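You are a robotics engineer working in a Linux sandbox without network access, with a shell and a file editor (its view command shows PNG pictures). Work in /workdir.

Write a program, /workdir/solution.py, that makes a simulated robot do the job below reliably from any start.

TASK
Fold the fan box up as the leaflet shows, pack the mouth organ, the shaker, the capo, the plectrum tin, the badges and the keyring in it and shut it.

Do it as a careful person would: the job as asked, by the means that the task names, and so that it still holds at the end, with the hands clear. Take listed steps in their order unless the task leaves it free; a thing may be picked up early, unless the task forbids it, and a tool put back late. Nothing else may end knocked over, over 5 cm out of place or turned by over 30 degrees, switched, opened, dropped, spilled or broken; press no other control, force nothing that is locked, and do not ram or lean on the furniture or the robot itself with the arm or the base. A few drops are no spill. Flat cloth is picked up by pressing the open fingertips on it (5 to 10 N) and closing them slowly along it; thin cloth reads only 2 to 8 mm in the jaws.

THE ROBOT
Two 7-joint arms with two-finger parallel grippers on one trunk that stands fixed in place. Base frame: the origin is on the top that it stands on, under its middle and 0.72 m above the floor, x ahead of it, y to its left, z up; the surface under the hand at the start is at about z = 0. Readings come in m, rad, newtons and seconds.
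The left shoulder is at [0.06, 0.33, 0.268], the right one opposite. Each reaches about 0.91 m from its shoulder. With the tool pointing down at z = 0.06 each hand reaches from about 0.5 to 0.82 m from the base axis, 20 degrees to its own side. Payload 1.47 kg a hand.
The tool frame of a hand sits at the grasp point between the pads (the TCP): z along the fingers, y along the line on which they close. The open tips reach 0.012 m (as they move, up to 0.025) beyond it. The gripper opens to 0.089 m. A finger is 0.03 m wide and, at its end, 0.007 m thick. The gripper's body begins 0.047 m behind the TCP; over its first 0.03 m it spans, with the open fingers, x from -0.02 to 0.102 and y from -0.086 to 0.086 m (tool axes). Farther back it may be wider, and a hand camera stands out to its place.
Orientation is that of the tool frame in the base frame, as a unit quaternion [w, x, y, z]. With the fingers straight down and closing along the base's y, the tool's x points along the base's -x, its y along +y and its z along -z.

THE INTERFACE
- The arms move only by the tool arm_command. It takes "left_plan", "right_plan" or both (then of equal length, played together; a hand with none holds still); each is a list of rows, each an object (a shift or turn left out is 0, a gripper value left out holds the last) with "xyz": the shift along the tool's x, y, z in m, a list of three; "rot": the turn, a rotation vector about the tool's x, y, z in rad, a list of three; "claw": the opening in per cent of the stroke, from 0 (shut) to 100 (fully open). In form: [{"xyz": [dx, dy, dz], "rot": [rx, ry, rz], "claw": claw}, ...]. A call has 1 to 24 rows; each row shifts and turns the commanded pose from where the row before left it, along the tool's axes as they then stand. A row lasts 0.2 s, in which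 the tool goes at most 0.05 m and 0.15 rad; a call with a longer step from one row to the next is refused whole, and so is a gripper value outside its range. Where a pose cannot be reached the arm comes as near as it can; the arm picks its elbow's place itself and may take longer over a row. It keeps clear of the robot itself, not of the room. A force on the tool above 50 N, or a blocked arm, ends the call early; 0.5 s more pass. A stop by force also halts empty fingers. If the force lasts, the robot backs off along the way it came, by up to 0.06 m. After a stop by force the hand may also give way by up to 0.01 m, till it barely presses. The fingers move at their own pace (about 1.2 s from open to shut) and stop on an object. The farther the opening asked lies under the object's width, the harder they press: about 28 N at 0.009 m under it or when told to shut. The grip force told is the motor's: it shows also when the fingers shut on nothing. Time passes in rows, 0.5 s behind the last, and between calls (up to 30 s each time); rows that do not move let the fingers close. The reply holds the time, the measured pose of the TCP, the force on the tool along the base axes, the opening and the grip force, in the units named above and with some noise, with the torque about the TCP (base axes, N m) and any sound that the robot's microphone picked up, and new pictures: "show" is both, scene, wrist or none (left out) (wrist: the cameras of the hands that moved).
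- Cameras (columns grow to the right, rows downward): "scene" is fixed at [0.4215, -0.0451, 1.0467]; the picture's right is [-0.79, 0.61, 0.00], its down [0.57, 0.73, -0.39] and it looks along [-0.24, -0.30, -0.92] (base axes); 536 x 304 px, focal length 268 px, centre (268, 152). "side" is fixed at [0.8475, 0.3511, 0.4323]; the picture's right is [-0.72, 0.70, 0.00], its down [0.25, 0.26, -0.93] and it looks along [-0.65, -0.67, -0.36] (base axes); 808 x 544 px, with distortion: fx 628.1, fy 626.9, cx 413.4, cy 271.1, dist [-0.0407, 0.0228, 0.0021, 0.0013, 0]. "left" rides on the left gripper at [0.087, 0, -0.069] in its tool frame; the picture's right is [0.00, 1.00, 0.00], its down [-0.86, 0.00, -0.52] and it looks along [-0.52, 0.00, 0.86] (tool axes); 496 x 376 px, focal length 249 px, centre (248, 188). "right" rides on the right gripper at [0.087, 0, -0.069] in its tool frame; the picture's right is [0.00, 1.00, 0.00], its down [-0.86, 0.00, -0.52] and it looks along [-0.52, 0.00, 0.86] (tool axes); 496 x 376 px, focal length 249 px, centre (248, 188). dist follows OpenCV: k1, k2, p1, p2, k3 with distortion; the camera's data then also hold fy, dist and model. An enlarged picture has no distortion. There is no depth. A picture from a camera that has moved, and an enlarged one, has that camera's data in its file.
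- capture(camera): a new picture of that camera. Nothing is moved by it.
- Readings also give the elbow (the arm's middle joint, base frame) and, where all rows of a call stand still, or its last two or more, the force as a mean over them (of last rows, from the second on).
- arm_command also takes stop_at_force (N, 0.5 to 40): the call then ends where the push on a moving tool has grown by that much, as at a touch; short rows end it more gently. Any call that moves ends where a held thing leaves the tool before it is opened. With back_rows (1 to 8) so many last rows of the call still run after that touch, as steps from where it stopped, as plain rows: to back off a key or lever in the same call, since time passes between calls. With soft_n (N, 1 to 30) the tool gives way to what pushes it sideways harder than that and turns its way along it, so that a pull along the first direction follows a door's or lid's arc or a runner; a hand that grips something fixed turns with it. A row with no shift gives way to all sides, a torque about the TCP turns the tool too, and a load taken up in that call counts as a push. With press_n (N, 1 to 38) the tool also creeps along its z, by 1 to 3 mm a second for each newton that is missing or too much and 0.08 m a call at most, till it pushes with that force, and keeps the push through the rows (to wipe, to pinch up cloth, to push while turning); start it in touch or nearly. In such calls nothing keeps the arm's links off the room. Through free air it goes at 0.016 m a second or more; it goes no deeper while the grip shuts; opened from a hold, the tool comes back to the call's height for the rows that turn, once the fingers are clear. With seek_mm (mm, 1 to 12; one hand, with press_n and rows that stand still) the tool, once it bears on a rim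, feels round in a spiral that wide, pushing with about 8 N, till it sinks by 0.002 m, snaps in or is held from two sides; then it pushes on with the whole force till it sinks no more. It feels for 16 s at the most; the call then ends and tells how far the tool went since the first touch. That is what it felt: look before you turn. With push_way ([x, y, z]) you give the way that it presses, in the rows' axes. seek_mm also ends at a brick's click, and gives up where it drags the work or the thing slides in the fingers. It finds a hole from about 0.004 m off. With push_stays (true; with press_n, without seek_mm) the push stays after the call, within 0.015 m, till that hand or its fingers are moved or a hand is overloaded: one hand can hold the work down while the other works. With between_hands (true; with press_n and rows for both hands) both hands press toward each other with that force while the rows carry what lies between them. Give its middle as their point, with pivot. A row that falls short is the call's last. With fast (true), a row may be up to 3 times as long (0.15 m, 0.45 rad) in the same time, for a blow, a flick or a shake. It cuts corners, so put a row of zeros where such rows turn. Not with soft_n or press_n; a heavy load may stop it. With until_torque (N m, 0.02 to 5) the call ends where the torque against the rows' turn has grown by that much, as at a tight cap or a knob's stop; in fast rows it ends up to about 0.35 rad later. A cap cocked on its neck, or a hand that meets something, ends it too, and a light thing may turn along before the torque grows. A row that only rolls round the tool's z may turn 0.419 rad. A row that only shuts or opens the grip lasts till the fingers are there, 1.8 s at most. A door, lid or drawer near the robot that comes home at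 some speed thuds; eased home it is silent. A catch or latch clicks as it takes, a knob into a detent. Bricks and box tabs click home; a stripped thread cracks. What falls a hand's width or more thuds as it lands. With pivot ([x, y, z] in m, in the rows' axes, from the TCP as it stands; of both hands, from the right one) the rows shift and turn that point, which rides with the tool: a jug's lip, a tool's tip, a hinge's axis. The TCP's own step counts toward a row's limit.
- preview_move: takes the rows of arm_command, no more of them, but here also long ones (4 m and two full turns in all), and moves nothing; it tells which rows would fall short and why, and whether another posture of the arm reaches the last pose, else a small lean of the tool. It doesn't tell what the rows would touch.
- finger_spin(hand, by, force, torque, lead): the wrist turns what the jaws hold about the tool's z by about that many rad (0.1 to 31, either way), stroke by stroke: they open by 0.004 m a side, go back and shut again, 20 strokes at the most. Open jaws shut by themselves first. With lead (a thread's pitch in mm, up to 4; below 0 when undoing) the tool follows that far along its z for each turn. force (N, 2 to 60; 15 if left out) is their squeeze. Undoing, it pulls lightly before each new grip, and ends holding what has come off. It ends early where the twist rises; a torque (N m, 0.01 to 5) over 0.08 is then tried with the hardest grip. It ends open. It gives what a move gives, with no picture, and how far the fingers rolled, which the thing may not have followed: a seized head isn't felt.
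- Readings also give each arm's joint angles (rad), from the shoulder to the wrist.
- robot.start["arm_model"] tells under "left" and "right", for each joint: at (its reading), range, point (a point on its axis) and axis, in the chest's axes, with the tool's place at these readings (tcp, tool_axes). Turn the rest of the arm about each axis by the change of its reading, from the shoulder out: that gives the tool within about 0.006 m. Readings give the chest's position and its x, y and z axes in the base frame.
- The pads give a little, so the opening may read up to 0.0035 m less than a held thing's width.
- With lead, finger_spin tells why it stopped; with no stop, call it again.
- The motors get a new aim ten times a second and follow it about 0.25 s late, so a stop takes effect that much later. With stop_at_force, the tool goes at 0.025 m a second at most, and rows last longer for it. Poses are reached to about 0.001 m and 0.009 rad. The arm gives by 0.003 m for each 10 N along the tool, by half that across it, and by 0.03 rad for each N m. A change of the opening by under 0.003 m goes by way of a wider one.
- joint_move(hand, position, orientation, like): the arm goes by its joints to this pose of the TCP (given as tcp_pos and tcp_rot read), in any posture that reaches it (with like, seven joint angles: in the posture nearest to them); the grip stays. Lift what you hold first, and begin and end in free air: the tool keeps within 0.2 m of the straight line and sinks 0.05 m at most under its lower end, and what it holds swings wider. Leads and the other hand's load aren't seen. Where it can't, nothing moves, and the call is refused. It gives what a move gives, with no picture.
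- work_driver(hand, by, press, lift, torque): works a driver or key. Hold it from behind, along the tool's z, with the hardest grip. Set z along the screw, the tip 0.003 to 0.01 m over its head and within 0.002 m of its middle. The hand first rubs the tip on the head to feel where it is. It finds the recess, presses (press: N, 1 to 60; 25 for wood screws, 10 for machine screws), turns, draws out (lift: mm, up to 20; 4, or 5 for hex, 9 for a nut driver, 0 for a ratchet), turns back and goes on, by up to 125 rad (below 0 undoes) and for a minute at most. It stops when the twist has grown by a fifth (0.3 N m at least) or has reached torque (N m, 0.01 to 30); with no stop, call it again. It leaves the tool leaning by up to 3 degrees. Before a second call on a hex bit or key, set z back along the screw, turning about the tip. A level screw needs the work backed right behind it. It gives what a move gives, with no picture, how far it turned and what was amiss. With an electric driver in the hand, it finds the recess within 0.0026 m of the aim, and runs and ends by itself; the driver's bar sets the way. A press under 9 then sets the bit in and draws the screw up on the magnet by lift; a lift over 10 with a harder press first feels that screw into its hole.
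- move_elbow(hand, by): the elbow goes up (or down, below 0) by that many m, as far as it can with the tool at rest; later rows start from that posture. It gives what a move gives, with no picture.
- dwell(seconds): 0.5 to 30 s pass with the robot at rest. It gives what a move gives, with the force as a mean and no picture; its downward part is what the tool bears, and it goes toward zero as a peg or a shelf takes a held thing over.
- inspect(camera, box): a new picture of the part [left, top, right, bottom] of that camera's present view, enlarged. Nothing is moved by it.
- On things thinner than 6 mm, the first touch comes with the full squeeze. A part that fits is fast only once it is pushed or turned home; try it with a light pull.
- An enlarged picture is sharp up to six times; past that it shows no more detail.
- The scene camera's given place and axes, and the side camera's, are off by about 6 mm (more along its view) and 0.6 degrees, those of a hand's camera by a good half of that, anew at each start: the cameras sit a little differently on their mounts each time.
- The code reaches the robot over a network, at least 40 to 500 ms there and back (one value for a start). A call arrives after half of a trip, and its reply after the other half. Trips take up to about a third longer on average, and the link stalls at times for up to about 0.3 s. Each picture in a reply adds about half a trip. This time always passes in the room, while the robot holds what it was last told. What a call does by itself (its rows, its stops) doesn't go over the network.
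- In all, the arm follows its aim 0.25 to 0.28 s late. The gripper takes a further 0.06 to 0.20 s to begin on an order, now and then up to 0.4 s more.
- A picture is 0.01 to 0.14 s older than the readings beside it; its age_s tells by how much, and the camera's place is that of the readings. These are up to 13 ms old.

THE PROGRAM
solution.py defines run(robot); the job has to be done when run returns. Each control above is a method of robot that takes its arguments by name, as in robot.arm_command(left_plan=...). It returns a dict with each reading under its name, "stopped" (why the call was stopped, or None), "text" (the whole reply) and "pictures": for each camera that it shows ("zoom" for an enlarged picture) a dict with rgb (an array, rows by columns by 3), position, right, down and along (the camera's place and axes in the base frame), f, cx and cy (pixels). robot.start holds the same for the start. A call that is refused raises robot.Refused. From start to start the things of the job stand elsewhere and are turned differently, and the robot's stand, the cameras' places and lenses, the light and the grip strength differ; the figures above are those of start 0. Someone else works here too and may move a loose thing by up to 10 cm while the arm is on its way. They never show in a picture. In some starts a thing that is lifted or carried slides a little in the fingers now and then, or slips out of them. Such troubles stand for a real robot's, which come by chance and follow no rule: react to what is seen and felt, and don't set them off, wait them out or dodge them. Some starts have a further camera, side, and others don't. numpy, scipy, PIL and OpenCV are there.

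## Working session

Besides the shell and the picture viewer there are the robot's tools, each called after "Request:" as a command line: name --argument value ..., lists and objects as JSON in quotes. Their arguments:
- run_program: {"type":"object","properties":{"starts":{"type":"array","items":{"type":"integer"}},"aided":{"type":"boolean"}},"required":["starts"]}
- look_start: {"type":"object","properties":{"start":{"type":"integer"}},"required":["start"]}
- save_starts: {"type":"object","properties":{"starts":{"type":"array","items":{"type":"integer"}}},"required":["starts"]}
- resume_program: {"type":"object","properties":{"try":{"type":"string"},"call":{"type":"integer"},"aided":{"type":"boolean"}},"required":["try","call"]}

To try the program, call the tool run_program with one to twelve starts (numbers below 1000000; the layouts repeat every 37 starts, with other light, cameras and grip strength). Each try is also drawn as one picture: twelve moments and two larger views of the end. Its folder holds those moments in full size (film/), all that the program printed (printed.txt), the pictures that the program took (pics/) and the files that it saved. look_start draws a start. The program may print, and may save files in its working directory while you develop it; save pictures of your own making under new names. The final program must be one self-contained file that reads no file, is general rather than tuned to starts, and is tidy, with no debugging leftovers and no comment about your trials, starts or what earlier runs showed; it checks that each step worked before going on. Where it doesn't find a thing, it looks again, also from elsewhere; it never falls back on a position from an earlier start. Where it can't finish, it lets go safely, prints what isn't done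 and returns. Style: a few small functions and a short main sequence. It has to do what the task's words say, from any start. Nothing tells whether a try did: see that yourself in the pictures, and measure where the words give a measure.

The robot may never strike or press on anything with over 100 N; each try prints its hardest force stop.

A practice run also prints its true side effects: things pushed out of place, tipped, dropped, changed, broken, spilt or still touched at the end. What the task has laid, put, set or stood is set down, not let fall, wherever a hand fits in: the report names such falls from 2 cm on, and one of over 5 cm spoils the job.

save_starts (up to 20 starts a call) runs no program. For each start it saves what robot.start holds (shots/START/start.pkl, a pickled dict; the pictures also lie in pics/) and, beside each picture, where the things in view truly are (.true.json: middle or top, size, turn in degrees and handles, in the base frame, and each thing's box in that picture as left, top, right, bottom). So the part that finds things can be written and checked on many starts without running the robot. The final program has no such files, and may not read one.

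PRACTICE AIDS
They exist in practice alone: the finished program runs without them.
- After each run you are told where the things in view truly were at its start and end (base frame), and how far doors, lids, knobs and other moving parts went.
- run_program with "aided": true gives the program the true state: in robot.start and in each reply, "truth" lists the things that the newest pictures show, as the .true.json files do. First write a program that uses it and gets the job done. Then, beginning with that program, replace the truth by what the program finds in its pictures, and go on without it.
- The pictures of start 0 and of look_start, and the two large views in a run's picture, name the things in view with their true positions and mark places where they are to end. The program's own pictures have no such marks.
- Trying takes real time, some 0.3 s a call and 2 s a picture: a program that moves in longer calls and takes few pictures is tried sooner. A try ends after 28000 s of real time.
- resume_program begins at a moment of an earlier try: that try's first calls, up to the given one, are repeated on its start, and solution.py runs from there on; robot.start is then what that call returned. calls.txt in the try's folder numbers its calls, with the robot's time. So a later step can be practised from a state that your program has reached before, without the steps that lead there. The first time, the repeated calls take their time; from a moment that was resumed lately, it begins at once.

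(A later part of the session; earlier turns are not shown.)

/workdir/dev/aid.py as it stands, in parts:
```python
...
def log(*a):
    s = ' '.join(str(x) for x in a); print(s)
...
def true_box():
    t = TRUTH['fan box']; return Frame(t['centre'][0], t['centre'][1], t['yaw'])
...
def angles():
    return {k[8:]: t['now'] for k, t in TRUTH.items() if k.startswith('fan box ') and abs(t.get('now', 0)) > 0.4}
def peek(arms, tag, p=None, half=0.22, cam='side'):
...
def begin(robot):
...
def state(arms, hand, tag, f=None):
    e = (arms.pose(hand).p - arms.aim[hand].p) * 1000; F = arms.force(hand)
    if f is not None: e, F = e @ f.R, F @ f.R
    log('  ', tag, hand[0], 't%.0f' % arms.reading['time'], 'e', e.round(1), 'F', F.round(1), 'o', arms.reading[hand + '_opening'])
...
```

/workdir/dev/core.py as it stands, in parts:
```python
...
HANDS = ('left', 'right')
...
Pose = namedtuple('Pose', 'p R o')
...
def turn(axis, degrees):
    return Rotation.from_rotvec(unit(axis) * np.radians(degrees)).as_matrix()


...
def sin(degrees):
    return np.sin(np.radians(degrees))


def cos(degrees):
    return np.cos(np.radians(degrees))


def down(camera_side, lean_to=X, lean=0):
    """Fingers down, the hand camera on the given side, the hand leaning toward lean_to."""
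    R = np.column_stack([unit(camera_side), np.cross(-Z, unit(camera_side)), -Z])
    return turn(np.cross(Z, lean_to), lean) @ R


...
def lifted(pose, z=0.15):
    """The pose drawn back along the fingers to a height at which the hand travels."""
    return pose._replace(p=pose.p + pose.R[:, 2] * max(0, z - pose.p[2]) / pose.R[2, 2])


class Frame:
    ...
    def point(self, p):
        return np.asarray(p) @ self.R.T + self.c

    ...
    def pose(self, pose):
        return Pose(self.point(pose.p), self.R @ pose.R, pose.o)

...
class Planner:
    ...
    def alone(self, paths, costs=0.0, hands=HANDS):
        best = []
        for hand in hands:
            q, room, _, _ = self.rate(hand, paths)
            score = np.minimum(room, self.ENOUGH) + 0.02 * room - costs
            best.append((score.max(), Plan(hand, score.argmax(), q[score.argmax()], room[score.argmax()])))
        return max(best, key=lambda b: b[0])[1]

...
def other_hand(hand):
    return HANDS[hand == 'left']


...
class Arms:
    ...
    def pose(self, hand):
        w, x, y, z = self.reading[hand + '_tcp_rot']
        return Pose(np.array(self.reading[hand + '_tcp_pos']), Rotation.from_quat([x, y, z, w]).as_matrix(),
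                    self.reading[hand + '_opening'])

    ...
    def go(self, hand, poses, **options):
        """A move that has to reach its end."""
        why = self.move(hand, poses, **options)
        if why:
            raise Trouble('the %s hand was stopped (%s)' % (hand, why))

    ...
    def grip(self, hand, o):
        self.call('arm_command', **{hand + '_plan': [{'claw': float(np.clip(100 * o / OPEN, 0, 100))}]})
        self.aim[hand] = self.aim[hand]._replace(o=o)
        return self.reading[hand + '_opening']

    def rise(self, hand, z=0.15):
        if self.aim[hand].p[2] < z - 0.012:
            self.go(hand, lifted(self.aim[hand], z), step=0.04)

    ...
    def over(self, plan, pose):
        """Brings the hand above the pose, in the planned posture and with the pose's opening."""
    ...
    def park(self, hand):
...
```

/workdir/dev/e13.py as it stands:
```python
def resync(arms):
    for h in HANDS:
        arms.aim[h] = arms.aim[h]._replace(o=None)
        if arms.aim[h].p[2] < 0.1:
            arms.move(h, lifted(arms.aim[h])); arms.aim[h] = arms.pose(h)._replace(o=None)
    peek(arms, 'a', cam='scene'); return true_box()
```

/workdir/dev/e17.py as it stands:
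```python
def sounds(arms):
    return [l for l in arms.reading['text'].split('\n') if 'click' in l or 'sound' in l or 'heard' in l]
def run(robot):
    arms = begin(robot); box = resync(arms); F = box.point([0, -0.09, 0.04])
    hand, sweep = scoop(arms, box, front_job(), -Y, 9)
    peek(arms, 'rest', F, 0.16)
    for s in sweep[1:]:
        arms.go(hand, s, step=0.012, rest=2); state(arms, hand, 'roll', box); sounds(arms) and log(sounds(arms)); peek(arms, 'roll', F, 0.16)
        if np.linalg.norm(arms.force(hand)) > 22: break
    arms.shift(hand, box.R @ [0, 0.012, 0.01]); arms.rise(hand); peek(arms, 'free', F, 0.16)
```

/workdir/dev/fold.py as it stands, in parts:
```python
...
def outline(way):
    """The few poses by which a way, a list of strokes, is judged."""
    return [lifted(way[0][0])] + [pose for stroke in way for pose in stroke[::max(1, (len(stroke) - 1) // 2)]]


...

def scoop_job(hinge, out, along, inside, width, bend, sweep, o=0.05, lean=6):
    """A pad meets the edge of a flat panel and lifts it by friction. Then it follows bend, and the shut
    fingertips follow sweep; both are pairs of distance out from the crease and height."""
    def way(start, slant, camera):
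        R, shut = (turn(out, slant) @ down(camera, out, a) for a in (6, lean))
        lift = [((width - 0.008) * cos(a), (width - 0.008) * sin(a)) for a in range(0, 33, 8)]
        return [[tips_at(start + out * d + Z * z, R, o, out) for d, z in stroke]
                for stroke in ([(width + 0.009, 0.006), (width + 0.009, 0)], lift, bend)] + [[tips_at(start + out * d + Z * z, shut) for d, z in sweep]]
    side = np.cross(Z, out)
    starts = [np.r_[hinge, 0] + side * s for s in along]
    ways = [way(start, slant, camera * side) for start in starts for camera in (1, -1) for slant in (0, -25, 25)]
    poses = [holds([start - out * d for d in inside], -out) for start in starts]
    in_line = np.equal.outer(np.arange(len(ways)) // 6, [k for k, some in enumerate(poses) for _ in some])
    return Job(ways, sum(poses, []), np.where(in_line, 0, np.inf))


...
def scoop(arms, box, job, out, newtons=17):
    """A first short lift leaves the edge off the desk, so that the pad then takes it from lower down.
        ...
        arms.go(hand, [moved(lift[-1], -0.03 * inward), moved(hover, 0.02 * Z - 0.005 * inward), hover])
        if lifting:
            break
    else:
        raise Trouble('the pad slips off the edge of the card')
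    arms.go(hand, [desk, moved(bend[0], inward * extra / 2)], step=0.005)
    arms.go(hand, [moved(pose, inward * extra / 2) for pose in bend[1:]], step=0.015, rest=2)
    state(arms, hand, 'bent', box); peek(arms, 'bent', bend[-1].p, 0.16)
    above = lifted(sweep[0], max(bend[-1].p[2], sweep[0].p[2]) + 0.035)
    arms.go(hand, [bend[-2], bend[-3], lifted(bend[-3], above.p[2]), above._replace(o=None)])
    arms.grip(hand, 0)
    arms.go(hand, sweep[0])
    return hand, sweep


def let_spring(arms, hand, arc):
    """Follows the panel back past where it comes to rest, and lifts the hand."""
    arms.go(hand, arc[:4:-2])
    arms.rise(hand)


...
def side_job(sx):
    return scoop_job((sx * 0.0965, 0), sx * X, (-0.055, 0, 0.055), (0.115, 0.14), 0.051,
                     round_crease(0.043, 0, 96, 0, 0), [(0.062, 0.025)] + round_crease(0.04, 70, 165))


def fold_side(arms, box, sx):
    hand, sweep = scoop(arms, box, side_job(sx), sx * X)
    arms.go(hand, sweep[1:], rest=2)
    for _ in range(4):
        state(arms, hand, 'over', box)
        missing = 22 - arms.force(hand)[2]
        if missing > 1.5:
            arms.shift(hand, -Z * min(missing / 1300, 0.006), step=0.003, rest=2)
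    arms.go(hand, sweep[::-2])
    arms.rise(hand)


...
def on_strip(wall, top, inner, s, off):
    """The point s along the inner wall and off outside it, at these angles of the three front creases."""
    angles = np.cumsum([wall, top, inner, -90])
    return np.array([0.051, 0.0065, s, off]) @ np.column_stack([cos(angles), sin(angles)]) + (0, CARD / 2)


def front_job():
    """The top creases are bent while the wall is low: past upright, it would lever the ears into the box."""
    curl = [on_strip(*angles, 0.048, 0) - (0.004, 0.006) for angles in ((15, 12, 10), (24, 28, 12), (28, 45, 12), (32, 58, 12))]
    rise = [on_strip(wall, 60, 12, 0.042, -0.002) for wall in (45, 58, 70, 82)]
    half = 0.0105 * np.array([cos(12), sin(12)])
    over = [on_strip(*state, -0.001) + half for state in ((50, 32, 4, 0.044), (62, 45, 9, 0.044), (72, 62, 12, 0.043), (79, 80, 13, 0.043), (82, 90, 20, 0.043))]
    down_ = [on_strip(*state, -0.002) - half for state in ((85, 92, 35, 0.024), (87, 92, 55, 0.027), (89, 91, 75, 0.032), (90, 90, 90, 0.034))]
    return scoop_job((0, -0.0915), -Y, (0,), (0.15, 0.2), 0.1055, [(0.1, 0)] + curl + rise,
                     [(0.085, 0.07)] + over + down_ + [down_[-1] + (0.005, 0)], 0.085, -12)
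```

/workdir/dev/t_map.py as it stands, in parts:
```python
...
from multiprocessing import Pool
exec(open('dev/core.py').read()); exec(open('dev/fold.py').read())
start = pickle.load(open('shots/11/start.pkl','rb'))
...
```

```bash
cd /workdir; cat dev/e16.py dev/e12.py; cat mk.sh; ls runs | tail -12; ls start0/pics; ls pics | head -30
```

```text
def run(robot):
    arms = begin(robot); box = resync(arms)
    for sy in (-1, 1):
        for sx in (1, -1):
            fold_ear(arms, box, ear_job(sx, sy)); box = look(arms, box, 'ear')
    box = front(arms, box)
    lock(arms, box)
def look(arms, box, tag):
    peek(arms, tag, box.c); a = angles()
    return true_box()
def front(arms, box):
    hand, sweep = scoop(arms, box, front_job(), -Y, 8, 6)
    F = box.point([0, -0.09, 0.04])
    for a, b in ((1, 10), (10, 13), (13, 16), (16, 17), (17, 18), (18, 19)):
        arms.go(hand, sweep[a:b], step=0.015, rest=2); state(arms, hand, 'roll', box); peek(arms, 'roll', F, 0.16)
        if np.linalg.norm(arms.force(hand)) > 20: break
    arms.go(hand, sweep[17:5:-2]); arms.rise(hand); peek(arms, 'rolled', F, 0.16)
    return true_box()
def lock(arms, box):
    hand, (path,) = hold_and_reach(arms, box, lock_job()); F = box.point([0, -0.09, 0.04])
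    arms.go(hand, path[0])
    for a, b in ((1, 4), (4, 5), (5, 6), (6, 8)):
        arms.go(hand, path[a:b], step=0.01, rest=2); state(arms, hand, 'lock', box); peek(arms, 'lock', F, 0.16)
    for o in (0.04, 0.025, 0.012):
        arms.go(hand, moved(path[-1], box.R @ -Y * (path[-1].o - o) / 2)._replace(o=o), rest=3); state(arms, hand, 'close', box); peek(arms, 'close', F, 0.16)
        log([l for l in arms.reading['text'].split('\n') if 'click' in l or 'sound' in l])
    arms.grip(hand, 0); state(arms, hand, 'pinch', box); log([l for l in arms.reading['text'].split('\n') if 'click' in l or 'sound' in l]); peek(arms, 'pinch', F, 0.16)
    arms.grip(hand, 0.03); arms.rise(hand); peek(arms, 'free', F, 0.16)
#!/bin/bash
cd /workdir; cat "$@" > solution.py
026_start17
027_start17
028_start17
029_start17
030_start17
031_start17
032_start17
033_start17
034_start17
035_start17
036_start17
037_start17
000_left.json
000_left.png
000_right.json
000_right.png
000_scene.json
000_scene.png
000_side.json
000_side.png
flat11
leaf.png
m.png
m_scene.png
m_side.png
```

View /workdir/start0/pics/000_side.png

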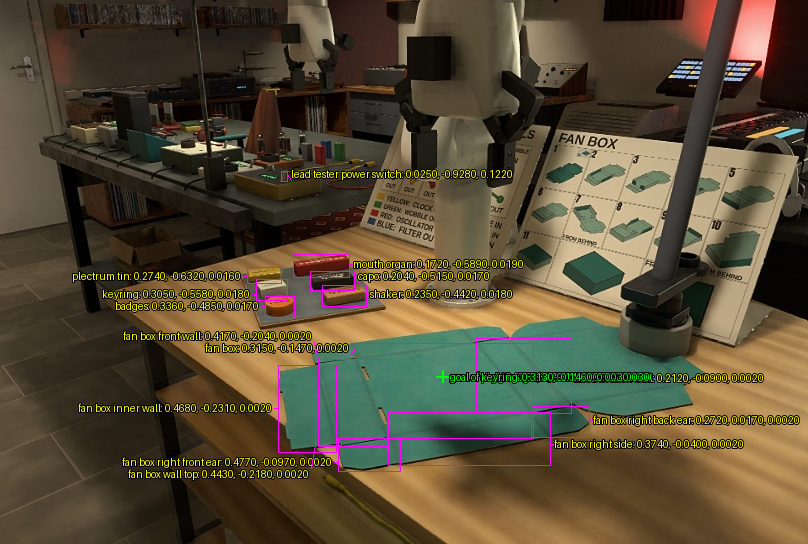

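View /workdir/pics/leaf.png

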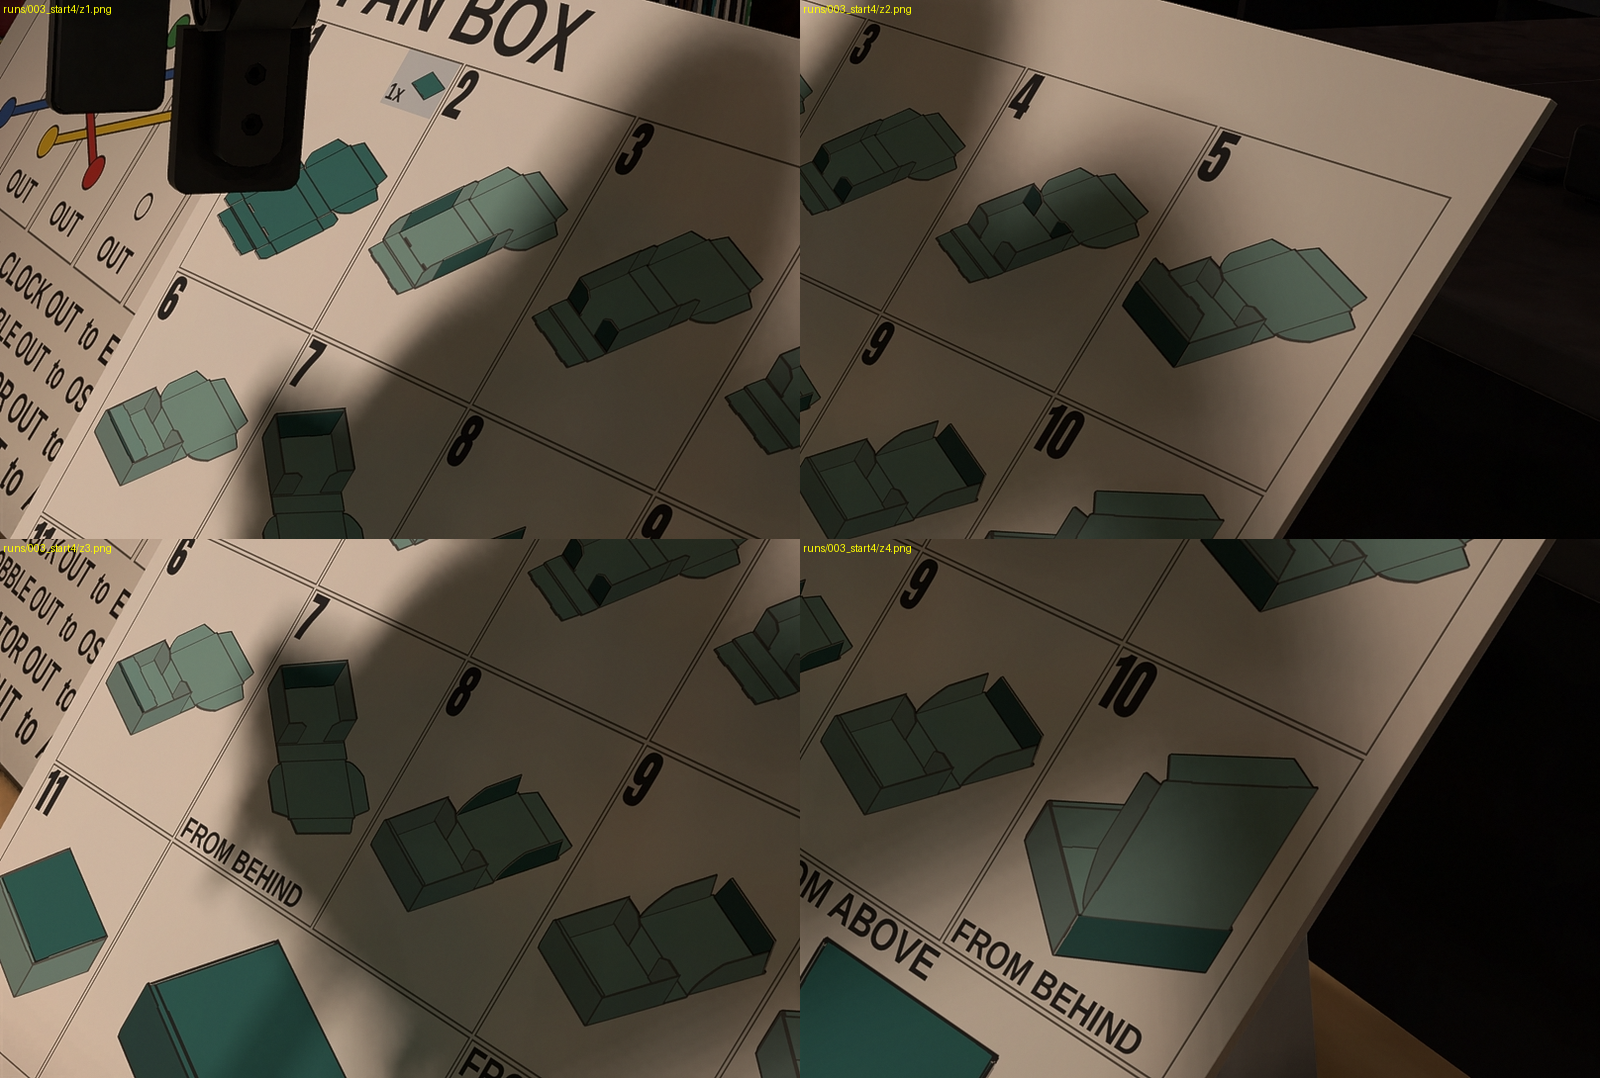

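```bash
cd /workdir && cat runs/037_start17/printed.txt | tail -40; echo; tail -50 runs/034_start17/printed.txt; ls runs/034_start17
```

```text
   a [0.347, 0.162, 0.002] 11.0 0 lbe=75 lfe=78 ls=77 rbe=80 rfe=80 rs=90
  plan right 0 23 room 0.040
    press [-0.5 -2.7 -6.2]
    press [-5.1 -1.2  6. ]
    press [-0.1  1.2 -4.8]
    press [-2.3 -1.9  3.2]
   holder moved [-1.4 -0.3 -2.6] [-2.6   1.61 20.94]
   desk r t243 e [-0.1  1.   2.1] F [-0.1  0.2  5. ] o 0.0864
   push r t246 e [ 2.1 -6.1 -0.1] F [  2.2 -11.5   5.6] o 0.0886
   extra 0.0 mm
   pre r t248 e [-0.4 -3.2 -1.8] F [-0.2 -7.3  2.6] o 0.0872
   bent r t256 e [-0.1 -0.  -0.4] F [ 0.1 -0.1 -0.1] o 0.0849
   bent [0.347, 0.163, 0.002] 11.0 0 lbe=75 lfe=78 ls=77 rbe=80 rfe=80 rs=90
   rest [0.347, 0.163, 0.002] 11.0 0 fw=-1 iw=-2 lbe=75 rbe=80 rfe=80 wt=7
   roll r t264 e [-1.1  0.1 -1.3] F [-0.2  0.   0.3] o 0.0001
   roll [0.347, 0.163, 0.002] 11.0 0 fw=-1 lbe=75 lfe=78 rbe=80 rfe=80 wt=7
   roll r t267 e [-1.  -0.3 -0.5] F [ 0.1 -0.  -0. ] o 0.0001
   roll [0.347, 0.163, 0.002] 11.0 0 fw=-1 lbe=75 lfe=78 rbe=80 rfe=80 wt=7
   roll r t269 e [-1.2 -0.4  0.1] F [ 0.1  0.1 -0.2] o 0.0001
   roll [0.347, 0.163, 0.002] 11.0 0 fw=-1 lbe=75 lfe=78 rbe=80 rfe=80 wt=7
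   roll r t271 e [-0.  -0.  -0.5] F [ 0.1 -0.2 -0.1] o 0.0001
   roll [0.347, 0.163, 0.002] 11.0 0 fw=-1 lbe=75 lfe=78 rbe=80 rfe=80 wt=7
   roll r t273 e [-0.6 -0.  -0.9] F [ 0.   0.3 -0.2] o 0.0001
   roll [0.347, 0.163, 0.002] 11.0 0 fw=-1 lbe=75 lfe=78 rbe=80 rfe=80 wt=7
   roll r t275 e [-1.  -0.3 -0.7] F [-0.2 -0.3 -0.2] o 0.0001
   roll [0.347, 0.163, 0.002] 11.0 0 fw=-1 lbe=75 lfe=78 rbe=80 rfe=80 wt=7
   roll r t276 e [-0.4 -0.1 -0.4] F [ 0.2 -0.1  0.1] o 0.0001
   roll [0.347, 0.163, 0.002] 11.0 0 fw=-1 lbe=75 lfe=78 rbe=80 rfe=80 wt=7
   roll r t278 e [-1.5 -0.4 -0.7] F [-0.2 -0.1  0.1] o 0.0001
   roll [0.347, 0.163, 0.002] 11.0 0 fw=-1 lbe=75 lfe=78 rbe=80 rfe=80 wt=7
   roll r t280 e [-0.7 -0.5 -0.5] F [-0.   0.  -0.2] o 0.0001
   roll [0.347, 0.163, 0.002] 11.0 0 fw=-1 iw=-2 lbe=75 lfe=78 rbe=80 rfe=80 wt=7
   roll r t282 e [-1.1 -0.4 -0.2] F [-0. -0.  0.] o 0.0001
   roll [0.347, 0.163, 0.002] 11.0 0 fw=-1 iw=-2 lbe=75 lfe=78 rbe=80 rfe=80 wt=7
   free [0.347, 0.163, 0.002] 11.0 0 lbe=75 lfe=78 ls=77 rbe=80 rfe=80 rs=90

   holder moved [-0.5  0.1 -1.5] [-0.44  0.22 11.78]
  via park False
   nudge r t214 e [-1.3  0.3  0.8] F [-0.6  0.3  0.5] o 0.0
   ear [0.348, 0.162, 0.002] 11.0 0 {'right side': 89.6, 'right front ear': 80.3, 'right back ear': 80.5, 'left side': 76.8, 'left front ear': 78.7}
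  plan right 0 20 room 0.069
    press [-0.8 -1.6 -1.2]
   holder moved [-0.8  0.5 -1.8] [-1.39  1.53 14.36]
   desk r t235 e [1.  1.  2.1] F [-0.1  0.4  2.4] o 0.086
   push r t238 e [ 2.8 -6.   0.5] F [  2.  -10.5   4.5] o 0.0883
   extra 0.0 mm
   pre r t242 e [-0.4  0.5  0. ] F [ 0.  -0.1 -0. ] o 0.0848
   desk r t246 e [1.2 0.5 1.7] F [-0.4 -0.3  4.2] o 0.0857
   push r t249 e [ 1.8 -4.5  0.2] F [ 1.  -9.2  5.5] o 0.0888
   extra 0.0 mm
   pre r t253 e [ 0.5 -2.  -1. ] F [-0.7 -4.4  1.7] o 0.0865
   bent r t259 e [ 1.  -1.  -0.4] F [ 0.1 -1.9  0.7] o 0.0853
   roll r t268 e [1.7 0.8 4.1] F [ 0.2 -1.8  7.6] o 0.0
   roll [0.348, 0.164, 0.002] 11.0 0 {'inner wall': 13.6, 'wall top': 26.5, 'right back ear': 80.3, 'left back ear': 74.8, 'front wall': 67.9, 'right front ear': 85.3, 'left front ear': 81.9}
   roll r t270 e [ 0.3 -0.3  0.8] F [-0.1 -1.3  3. ] o 0.0
   roll [0.348, 0.164, 0.002] 11.0 0 {'inner wall': 9.4, 'wall top': 27.3, 'right back ear': 80.3, 'front wall': 91.0, 'left back ear': 74.8, 'right front ear': 94.4, 'left front ear': 97.4}
   roll r t272 e [1.  3.6 7.5] F [-1.7 -0.  11. ] o 0.0
   roll [0.348, 0.164, 0.002] 11.0 0 {'inner wall': 14.2, 'wall top': 61.0, 'front wall': 92.1, 'right back ear': 80.3, 'left back ear': 74.8, 'right front ear': 105.3, 'left front ear': 112.3}
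   roll r t274 e [ 1.2  3.  12.5] F [-5.6 -4.6 22.3] o 0.0
   roll [0.348, 0.164, 0.002] 11.0 0 {'inner wall': 32.4, 'wall top': 55.9, 'front wall': 92.0, 'right back ear': 80.3, 'left back ear': 74.8, 'right front ear': 105.0, 'left front ear': 113.7}
   rolled [0.348, 0.164, 0.002] 11.0 0 {'right back ear': 80.3, 'inner wall': 14.3, 'left back ear': 74.8, 'wall top': 30.3, 'front wall': 50.9, 'left front ear': 78.9}
  plan right 0 15 room 0.050
    press [ 0.4 -1.1 -3.1]
   holder moved [ 1.  -0.1 -1.6] [ 0.38 -1.16 10.78]
   lock r t293 e [ 0.1 -0.8  2.3] F [-0.7 -4.8  4.9] o 0.0582
   lock [0.348, 0.164, 0.002] 11.0 0 {'inner wall': 11.0, 'wall top': 22.0, 'front wall': 86.6, 'right back ear': 80.2, 'right front ear': 89.0, 'left front ear': 89.2, 'left back ear': 74.8}
   lock r t296 e [ 1.6 -1.4  1.2] F [-0.7 -5.1  6. ] o 0.0569
   lock [0.348, 0.164, 0.002] 11.0 0 {'wall top': 25.8, 'inner wall': 11.8, 'front wall': 85.3, 'right back ear': 80.2, 'right front ear': 88.8, 'left front ear': 88.3, 'left back ear': 74.8}
   lock r t298 e [ 1.1 -1.5  1.9] F [-0.  -4.2  5.5] o 0.0569
   lock [0.348, 0.164, 0.002] 11.0 0 {'wall top': 35.8, 'inner wall': 17.1, 'front wall': 84.5, 'right back ear': 80.2, 'right front ear': 88.6, 'left front ear': 90.6, 'left back ear': 74.8}
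  stop right stopped in row 3 (right hand): the held thing left the tool; the commanded pose is now the measured one
   lock r t301 e [ 0.2  0.3 -0.3] F [-0.1 -0.9  1.9] o 0.0549
   lock [0.346, 0.167, 0.002] 10.0 0 {'wall top': 38.3, 'front wall': 86.8, 'inner wall': 18.1, 'right back ear': 80.2, 'right front ear': 89.0, 'left front ear': 95.2, 'left back ear': 74.7}
   close r t303 e [ 0.5 -0.6  3.5] F [-2.5 -2.   7.7] o 0.0415
   close [0.346, 0.168, 0.002] 11.0 0 {'wall top': 31.6, 'front wall': 84.2, 'inner wall': 21.7, 'right back ear': 80.2, 'right front ear': 88.6, 'left front ear': 89.1, 'left back ear': 74.7}
[]
   close r t305 e [ 1.8 -0.5  6.4] F [-3.8 -3.7 11.9] o 0.0362
   close [0.347, 0.168, 0.002] 11.0 0 {'wall top': 25.6, 'front wall': 81.4, 'inner wall': 24.5, 'right back ear': 80.2, 'right front ear': 88.1, 'left front ear': 86.8, 'left back ear': 74.7}
[]
   close r t307 e [ 2.1 -1.1  6.8] F [-1.7 -4.4 13.7] o 0.0344
   close [0.347, 0.168, 0.002] 11.0 0 {'wall top': 30.2, 'front wall': 75.0, 'inner wall': 24.0, 'right back ear': 80.2, 'right front ear': 86.9, 'left front ear': 84.6, 'left back ear': 74.7}
[]
   pinch r t309 e [ 2.1 -1.1  6.8] F [-1.3 -5.  14. ] o 0.0344
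[]
   pinch [0.347, 0.168, 0.002] 11.0 0 {'wall top': 30.2, 'front wall': 75.0, 'inner wall': 23.9, 'right back ear': 80.2, 'right front ear': 86.9, 'left front ear': 84.6, 'left back ear': 74.7}
   free [0.348, 0.169, 0.002] 11.0 0 {'right back ear': 80.1, 'inner wall': 14.3, 'left back ear': 74.6, 'wall top': 30.3, 'front wall': 50.9, 'left front ear': 78.9}
0114_a.png
0137_ear.png
0161_ear.png
0186_ear.png
0215_ear.png
0267_roll.png
0270_roll.png
0272_roll.png
0274_roll.png
0277_rolled.png
0292_lock.png
0295_lock.png
0297_lock.png
0300_lock.png
0303_close.png
0305_close.png
0307_close.png
0308_pinch.png
0313_free.png
calls.txt
film
film.png
pics
printed.txt
solution.py
```

```bash
cd /workdir && python - <<'E'
import re
s=open('dev/fold.py').read()
s=s.replace("def scoop_job(hinge, out, along, inside, width, bend, sweep, o=0.05, lean=6):","def scoop_job(hinge, out, along, inside, width, bend, sweep, o=0.05, lean=6, first=32):")
s=s.replace("for a in range(0, 33, 8)]","for a in range(0, first + 1, 8)]")
s=s.replace("[(0.1, 0)] + curl + rise,","[(0.097, 0)] + curl + rise,").replace("0.085, -12)","0.085, -12, 48)")
open('dev/fold.py','w').write(s)
E
./mk.sh dev/core.py dev/aid.py dev/fold.py dev/e13.py dev/e17.py
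```

```text
(no output)
```

Request:
resume_program --try "runs/034_start17" --call 108 --aided true

```text
start 17: the program ran to its end; ended at 286 s after 42 calls; force stops 0; side effects: fan box back is still touched; picture: runs/038_start17/film.png
truly, at the start (base frame, m): fan box middle [0.275, 0.207, 0.002], turned 6.0 degrees; mouth organ middle [0.392, -0.1, 0.019], turned 180.0 degrees; fan box inside top [0.274, 0.208, 0.003], turned 6.0 degrees; shaker middle [0.386, -0.26, 0.018], turned -179.0 degrees; capo middle [0.389, -0.18, 0.017], turned 176.0 degrees; plectrum tin middle [0.282, -0.096, 0.016], turned 175.0 degrees; badges middle [0.276, -0.256, 0.017], turned 178.0 degrees; keyring middle [0.279, -0.176, 0.018], turned -178.0 degrees; fan box right front ear middle [0.408, 0.102, 0.002], turned to -0.0 degrees (shut 90.0, open 0.0); fan box inner wall middle [0.292, 0.033, 0.002], turned to 0.0 degrees (shut 90.0, open 0.0); fan box wall top middle [0.289, 0.061, 0.002], turned to -0.0 degrees (shut 90.0, open 0.0); fan box right side middle [0.396, 0.219, 0.002], turned to 0.0 degrees (shut 90.0, open 0.0); fan box front wall middle [0.286, 0.09, 0.002], turned to -0.0 degrees (shut 90.0, open 0.0); gift board middle [0.344, -0.179, 0.004], turned 178.0 degrees; fan box right back ear middle [0.384, 0.335, 0.002], turned to 0.0 degrees (shut 90.0, open 0.0); fan box left front ear middle [0.165, 0.078, 0.002], turned to -0.0 degrees (shut 90.0, open 0.0)
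truly, at the end (base frame, m): fan box middle [0.347, 0.162, 0.002], turned 11.0 degrees; mouth organ middle [0.392, -0.101, 0.019], turned 180.0 degrees; fan box inside top [0.347, 0.164, 0.003], turned 11.0 degrees; shaker middle [0.386, -0.26, 0.018], turned -179.0 degrees; capo middle [0.389, -0.18, 0.017], turned 176.0 degrees; plectrum tin middle [0.282, -0.096, 0.016], turned 175.0 degrees; badges middle [0.276, -0.256, 0.017], turned 178.0 degrees; keyring middle [0.279, -0.176, 0.018], turned -178.0 degrees; fan box back wall middle [0.325, 0.278, 0.002], turned to 0.0 degrees (shut 90.0, open 0.0); fan box left back ear middle [0.255, 0.242, 0.033], turned to 75.0 degrees (shut 90.0, open 0.0); fan box right back ear middle [0.403, 0.268, 0.033], turned to 80.0 degrees (shut 90.0, open 0.0); fan box lid middle [0.305, 0.388, 0.002], turned to 0.0 degrees (shut 90.0, open 0.0); fan box inner wall middle [0.37, 0.04, 0.074], turned to 6.3 degrees (shut 90.0, open 0.0); fan box wall top middle [0.369, 0.042, 0.046], turned to 26.8 degrees (shut 90.0, open 0.0); fan box front wall middle [0.367, 0.057, 0.022], turned to 53.5 degrees (shut 90.0, open 0.0); fan box right front ear middle [0.437, 0.084, 0.033], turned to 79.9 degrees (shut 90.0, open 0.0)
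truly, parts that move: fan box right front ear turns from 90 (shut) to 0 (open) degrees: -0 at the start, -0 to 140.2 on the way, 79.9 at the end; fan box inner wall turns from 90 (shut) to 0 (open) degrees: 0 at the start, -1.6 to 19.4 on the way, 6.3 at the end; fan box wall top turns from 90 (shut) to 0 (open) degrees: -0 at the start, -0 to 53.8 on the way, 26.8 at the end; fan box right side turns from 90 (shut) to 0 (open) degrees: 0 at the start, 0 to 89.6 on the way, 89.6 at the end; fan box front wall turns from 90 (shut) to 0 (open) degrees: -0 at the start, -1.1 to 97 on the way, 53.5 at the end; fan box right back ear turns from 90 (shut) to 0 (open) degrees: 0 at the start, 0 to 80.2 on the way, 80 at the end; fan box left front ear turns from 90 (shut) to 0 (open) degrees: -0 at the start, -0 to 121.5 on the way, 121.5 at the end; fan box left side turns from 90 (shut) to 0 (open) degrees: 76.8 at the start, 76.8 to 76.8 on the way, 76.8 at the end
   a [0.347, 0.162, 0.002] 11.0 0 lbe=75 lfe=78 ls=77 rbe=80 rfe=80 rs=90
  plan right 0 23 room 0.040
    press [-0.7 -3.2 -6. ]
    press [-4.6 -1.5  3. ]
    press [-1.7  1.   0.9]
   holder moved [-0.1  0.  -2.5] [-2.06  5.03 18.72]
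   desk r t241 e [-0.2  0.8  2.1] F [-0.5  0.6  2.8] o 0.0861
   push r t244 e [ 1.8 -6.1  0.2] F [  2.9 -12.    4.7] o 0.0887
   extra 0.0 mm
   pre r t247 e [-1.4  1.5  0.5] F [-0.2  0.3  0. ] o 0.0849
   desk r t252 e [ 2.2 -0.3  1.2] F [-1.1 -0.7  4.7] o 0.086
   push r t255 e [ 4.3 -5.4  0.1] F [ 1.9 -9.5  6.2] o 0.0884
   extra 0.0 mm
   pre r t259 e [ 2.7 -3.7 -0.6] F [ 0.1 -4.3  2. ] o 0.0864
   bent r t267 e [ 2.6 -3.2 -0.2] F [ 0.2 -5.   2. ] o 0.0861
   bent [0.347, 0.162, 0.003] 11.0 1 bw=1 fw=97 iw=11 lbe=75 rbe=80 rfe=140 wt=37
   rest [0.347, 0.162, 0.002] 11.0 0 fw=49 iw=1 lbe=75 rbe=80 rfe=80 wt=16
   roll r t275 e [ 1.8 -0.9 -1. ] F [ 0.3 -0.5  0.2] o 0.0
   roll [0.347, 0.162, 0.002] 11.0 0 fw=64 iw=1 lbe=75 rbe=80 rfe=82 wt=17
   roll r t278 e [ 0.1 -0.5 -0.2] F [ 0.2 -0.8  0.1] o 0.0
   roll [0.347, 0.162, 0.002] 11.0 0 fw=81 iw=3 lbe=75 rbe=80 rfe=87 wt=20
   roll r t280 e [0.9 0.3 0.5] F [-0.2 -2.   1. ] o 0.0
   roll [0.347, 0.162, 0.002] 11.0 0 fw=94 iw=7 lbe=75 lfe=103 rbe=80 rfe=108 wt=29
   roll r t282 e [1.5 0.3 3.8] F [-2.3 -2.6  6.9] o 0.0
   roll [0.347, 0.162, 0.002] 11.0 0 fw=96 iw=12 lbe=75 lfe=116 rbe=80 rfe=123 wt=51
   roll r t284 e [ 1.5  0.1 15.6] F [-10.5 -11.6  29.2] o 0.0
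   roll [0.347, 0.162, 0.001] 11.0 0 fw=96 iw=19 lbe=75 lfe=120 rbe=80 rfe=126 wt=52
   free [0.347, 0.162, 0.002] 11.0 0 fw=54 iw=6 lbe=75 rbe=80 rfe=80 wt=27
```

```bash
cd /workdir && python - <<'E'
s=open('dev/fold.py').read()
a=s.index("    above = lifted(sweep[0]")
b=s.index("def let_spring")
s=s[:a]+'''    arms.go(hand, [bend[-2], bend[-3]])
    return hand, sweep


'''+s[b:]
s=s.replace('''    hand, sweep = scoop(arms, box, side_job(sx), sx * X)
    arms.go(hand, sweep[1:], rest=2)''','''    hand, sweep = scoop(arms, box, side_job(sx), sx * X)
    above = lifted(sweep[0], 0.09)
    arms.go(hand, [lifted(arms.aim[hand], 0.09), above._replace(o=None)])
    arms.grip(hand, 0)
    arms.go(hand, sweep, rest=2)''')
a=s.index("def front_job")
s=s[:a]+'''def front_job():
    bend = [(r * cos(a), r * sin(a)) for r, a in zip(np.linspace(0.098, 0.078, 9), np.linspace(0, 96, 9))]
    return scoop_job((0, -0.0915), -Y, (0,), (0.15, 0.2), 0.1055, bend, [], 0.085, first=48)


def front_point(d, z):
    return np.array([0, -0.0915 - d, z])


def curl_ways():
    """The hand on the inner wall, as the three front creases go through these angles."""
    def held(angles, camera, slant):
        R = turn(X, 90 - sum(angles)) @ turn(Y, slant) @ down(camera * X)
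        return Pose(front_point(*on_strip(*angles, 0.043, 0)), R, 0.07)
    states = ((42, 17, 5), (35, 35, 20), (28, 55, 32), (25, 65, 39), (22, 75, 45))
    return [[held(angles, camera, slant) for angles in states] for camera in (1, -1) for slant in (0, -20, 20)]
'''
s=s.replace("return [lifted(way[0][0])] + [pose for stroke in way for pose","return [lifted(way[0][0])] + [pose for stroke in way for pose")
open('dev/fold.py','w').write(s)
E
cat > dev/e18.py <<'E'
def torque(arms, hand, box):
    return (np.array(arms.reading[hand + '_ft_torque']) @ box.R).round(2)
def curl(arms, box):
    F = box.point([0, -0.09, 0.04])
    paths = [[box.pose(p) for p in way] for way in curl_ways()]
    plan = arms.planner.alone([outline([p]) for p in paths], 0.005 * (np.arange(6) % 3 > 0))
    log('curl', plan.hand, plan.index, plan.room)
    hand, path = plan.hand, paths[plan.index]
    arms.park(other_hand(hand))
    arms.over(plan, path[0]); arms.go(hand, path[0], rest=2); state(arms, hand, 'at', box); peek(arms, 'at', F, 0.16)
    arms.grip(hand, 0); state(arms, hand, 'grip', box); log(torque(arms, hand, box)); peek(arms, 'grip', F, 0.16)
    for p in path[1:] + path[-2:0:-1]:
        arms.go(hand, p._replace(o=0), rest=2); state(arms, hand, 'curl', box); log(torque(arms, hand, box)); peek(arms, 'curl', F, 0.16)
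    arms.grip(hand, 0.05); arms.rise(hand); peek(arms, 'free', F, 0.16)
def run(robot):
    arms = begin(robot); box = resync(arms); F = box.point([0, -0.09, 0.04])
    hand, sweep = scoop(arms, box, front_job(), -Y, 9)
    for h in HANDS: arms.rise(h)
    peek(arms, 'rest', F, 0.16)
    curl(arms, true_box())
E
./mk.sh dev/core.py dev/aid.py dev/fold.py dev/e13.py dev/e18.py
python - <<'E'
exec(open('/workdir/solution.py').read())
print(down(X,Y,30)); print(turn(X,-30)@down(X))
for p in curl_ways()[0]: print(p.p, p.R[:,2])
E
```

```text
[[ 1.     0.     0.   ]
 [ 0.    -0.866 -0.5  ]
 [ 0.     0.5   -0.866]]
[[ 1.     0.     0.   ]
 [ 0.    -0.866 -0.5  ]
 [ 0.     0.5   -0.866]]
[ 0.     -0.1516  0.0798] [ 0.      0.4384 -0.8988]
[ 0.     -0.1355  0.0799] [ 0.  0. -1.]
[ 0.     -0.1191  0.0709] [ 0.     -0.4226 -0.9063]
[ 0.     -0.1107  0.063 ] [ 0.     -0.6293 -0.7771]
[ 0.     -0.1041  0.0535] [ 0.     -0.788  -0.6157]
```

Request:
resume_program --try "runs/034_start17" --call 108 --aided true

```text
start 17: the program ran to its end; ended at 294 s after 51 calls; force stops 0; side effects: none; picture: runs/039_start17/film.png
truly, at the start (base frame, m): fan box middle [0.275, 0.207, 0.002], turned 6.0 degrees; mouth organ middle [0.392, -0.1, 0.019], turned 180.0 degrees; fan box inside top [0.274, 0.208, 0.003], turned 6.0 degrees; shaker middle [0.386, -0.26, 0.018], turned -179.0 degrees; capo middle [0.389, -0.18, 0.017], turned 176.0 degrees; plectrum tin middle [0.282, -0.096, 0.016], turned 175.0 degrees; badges middle [0.276, -0.256, 0.017], turned 178.0 degrees; keyring middle [0.279, -0.176, 0.018], turned -178.0 degrees; fan box right front ear middle [0.408, 0.102, 0.002], turned to -0.0 degrees (shut 90.0, open 0.0); fan box inner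 wall middle [0.292, 0.033, 0.002], turned to 0.0 degrees (shut 90.0, open 0.0); fan box wall top middle [0.289, 0.061, 0.002], turned to -0.0 degrees (shut 90.0, open 0.0); fan box right side middle [0.396, 0.219, 0.002], turned to 0.0 degrees (shut 90.0, open 0.0); fan box front wall middle [0.286, 0.09, 0.002], turned to -0.0 degrees (shut 90.0, open 0.0); gift board middle [0.344, -0.179, 0.004], turned 178.0 degrees; fan box right back ear middle [0.384, 0.335, 0.002], turned to 0.0 degrees (shut 90.0, open 0.0); fan box left front ear middle [0.165, 0.078, 0.002], turned to -0.0 degrees (shut 90.0, open 0.0)
truly, at the end (base frame, m): fan box middle [0.342, 0.189, 0.002], turned 11.0 degrees; mouth organ middle [0.392, -0.1, 0.019], turned 180.0 degrees; fan box inside top [0.342, 0.19, 0.003], turned 11.0 degrees; shaker middle [0.386, -0.26, 0.018], turned -179.0 degrees; capo middle [0.389, -0.18, 0.017], turned 176.0 degrees; plectrum tin middle [0.282, -0.096, 0.016], turned 175.0 degrees; badges middle [0.276, -0.256, 0.017], turned 178.0 degrees; keyring middle [0.279, -0.176, 0.018], turned -178.0 degrees; fan box inner wall middle [0.368, 0.054, 0.063], turned to 46.1 degrees (shut 90.0, open 0.0); fan box wall top middle [0.368, 0.057, 0.035], turned to 6.3 degrees (shut 90.0, open 0.0); fan box front wall middle [0.363, 0.079, 0.017], turned to 37.9 degrees (shut 90.0, open 0.0); fan box left front ear middle [0.286, 0.081, 0.034], turned to 77.6 degrees (shut 90.0, open 0.0); fan box right front ear middle [0.43, 0.11, 0.03], turned to 79.0 degrees (shut 90.0, open 0.0); fan box right side middle [0.44, 0.207, 0.027], turned to 83.0 degrees (shut 90.0, open 0.0); fan box left side middle [0.241, 0.169, 0.026], turned to 74.0 degrees (shut 90.0,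 open 0.0); fan box right back ear middle [0.395, 0.294, 0.03], turned to 79.4 degrees (shut 90.0, open 0.0)
truly, parts that move: fan box right front ear turns from 90 (shut) to 0 (open) degrees: -0 at the start, -0 to 93.6 on the way, 79 at the end; fan box inner wall turns from 90 (shut) to 0 (open) degrees: 0 at the start, -1.6 to 98.9 on the way, 46.1 at the end; fan box wall top turns from 90 (shut) to 0 (open) degrees: -0 at the start, -0 to 18.5 on the way, 6.3 at the end; fan box right side turns from 90 (shut) to 0 (open) degrees: 0 at the start, 0 to 89.6 on the way, 83 at the end; fan box front wall turns from 90 (shut) to 0 (open) degrees: -0 at the start, -0 to 90.8 on the way, 37.9 at the end; fan box right back ear turns from 90 (shut) to 0 (open) degrees: 0 at the start, 0 to 80.2 on the way, 79.4 at the end; fan box left front ear turns from 90 (shut) to 0 (open) degrees: -0 at the start, -0 to 92.4 on the way, 77.6 at the end; fan box left side turns from 90 (shut) to 0 (open) degrees: 76.8 at the start, 74 to 76.8 on the way, 74 at the end
   a [0.347, 0.162, 0.002] 11.0 0 lbe=75 lfe=78 ls=77 rbe=80 rfe=80 rs=90
  plan right 3 20 room 0.059
    press [-0.8 -2.4 -3.7]
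   holder moved [-0.7 -0.1 -2. ] [-1.31  1.15 14.04]
   desk r t234 e [0.7 1.4 1.7] F [-1.2 -0.1  3.5] o 0.0861
   push r t237 e [ 3.2 -5.7  0.2] F [  1.5 -10.7   5.2] o 0.0889
   extra 0.0 mm
   pre r t241 e [1.  0.6 0.1] F [-0.  -0.   0.4] o 0.0847
   desk r t246 e [-0.6  1.3  1.9] F [-1.1 -0.7  3.1] o 0.0861
   push r t248 e [ 1.1 -4.9  0.4] F [  1.6 -10.6   6.2] o 0.0888
   extra 0.0 mm
   pre r t252 e [-0.2 -1.9  0.2] F [ 1.1 -3.9  1.5] o 0.0861
   bent r t259 e [0.3 0.6 0.3] F [-0.2 -2.4  1.2] o 0.0863
   bent [0.347, 0.163, 0.002] 10.0 0 fw=91 iw=5 lbe=75 lfe=92 rbe=80 rfe=94 wt=10
   rest [0.342, 0.187, 0.002] 11.0 0 fw=45 iw=1 lfe=78 rbe=80 rfe=80 wt=5
curl right 0 0.04615751411153817
   at r t272 e [-0.2  1.2 -0.3] F [ 0.1  0.  -0.4] o 0.0705
   at [0.342, 0.187, 0.002] 11.0 0 fw=45 iw=1 lfe=78 ls=74 rfe=80 rs=83 wt=5
   grip r t275 e [-0.1  1.4  0.6] F [-0.   0.2  0.6] o 0.0029
[ 0.15  0.01 -0.01]
   grip [0.342, 0.187, 0.002] 11.0 0 fw=45 iw=8 lfe=78 ls=74 rfe=80 rs=83 wt=10
   curl r t277 e [-0.2  0.1  2.1] F [-0.5 -1.5  5.5] o 0.0033
[ 0.13 -0.31 -0.1 ]
   curl [0.342, 0.186, 0.002] 11.0 0 fw=40 iw=30 lfe=78 ls=74 rbe=80 rfe=80 rs=83 wt=18
   curl r t280 e [-0.2  1.   1.9] F [-0.3 -0.4  4.3] o 0.0033
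[ 0.06  0.18 -0.05]
   curl [0.342, 0.19, 0.002] 11.0 0 fw=34 iw=63 lfe=78 ls=74 rbe=80 rfe=79 rs=83 wt=18
   curl r t282 e [-0.8 -0.8  1.8] F [-0.3 -1.3  4.2] o 0.0027
[-0.02  0.01  0.03]
   curl [0.341, 0.189, 0.002] 11.0 0 fw=30 iw=82 lfe=78 ls=74 rbe=80 rfe=79 rs=83 wt=17
   curl r t284 e [-0.  -0.4  1.5] F [-0.  -0.5  3.6] o 0.0027
[ 0.03  0.09 -0.08]
   curl [0.341, 0.192, 0.002] 11.0 0 fw=27 iw=99 lfe=78 ls=74 rbe=80 rfe=79 rs=83 wt=16
   curl r t286 e [-0.9  0.3  1.2] F [0.4 0.3 1.4] o 0.0029
[ 0.07 -0.16  0.08]
   curl [0.341, 0.191, 0.002] 11.0 0 fw=30 iw=86 lfe=78 ls=74 rbe=79 rfe=79 rs=83 wt=12
   curl r t288 e [0.3 0.2 0.6] F [-0.1 -0.2  0.9] o 0.0028
[ 0.01 -0.06  0.03]
   curl [0.342, 0.19, 0.002] 11.0 0 fw=32 iw=72 lfe=78 ls=74 rbe=79 rfe=79 rs=83 wt=10
   curl r t290 e [0.  0.3 0.3] F [-0.4  0.5 -0.1] o 0.0028
[-0.03 -0.03 -0.02]
   curl [0.342, 0.189, 0.002] 11.0 0 fw=38 iw=46 lfe=78 ls=74 rbe=79 rfe=79 rs=83 wt=6
   free [0.342, 0.189, 0.002] 11.0 0 fw=38 iw=46 lfe=78 ls=74 rbe=79 rfe=79 rs=83 wt=6
```

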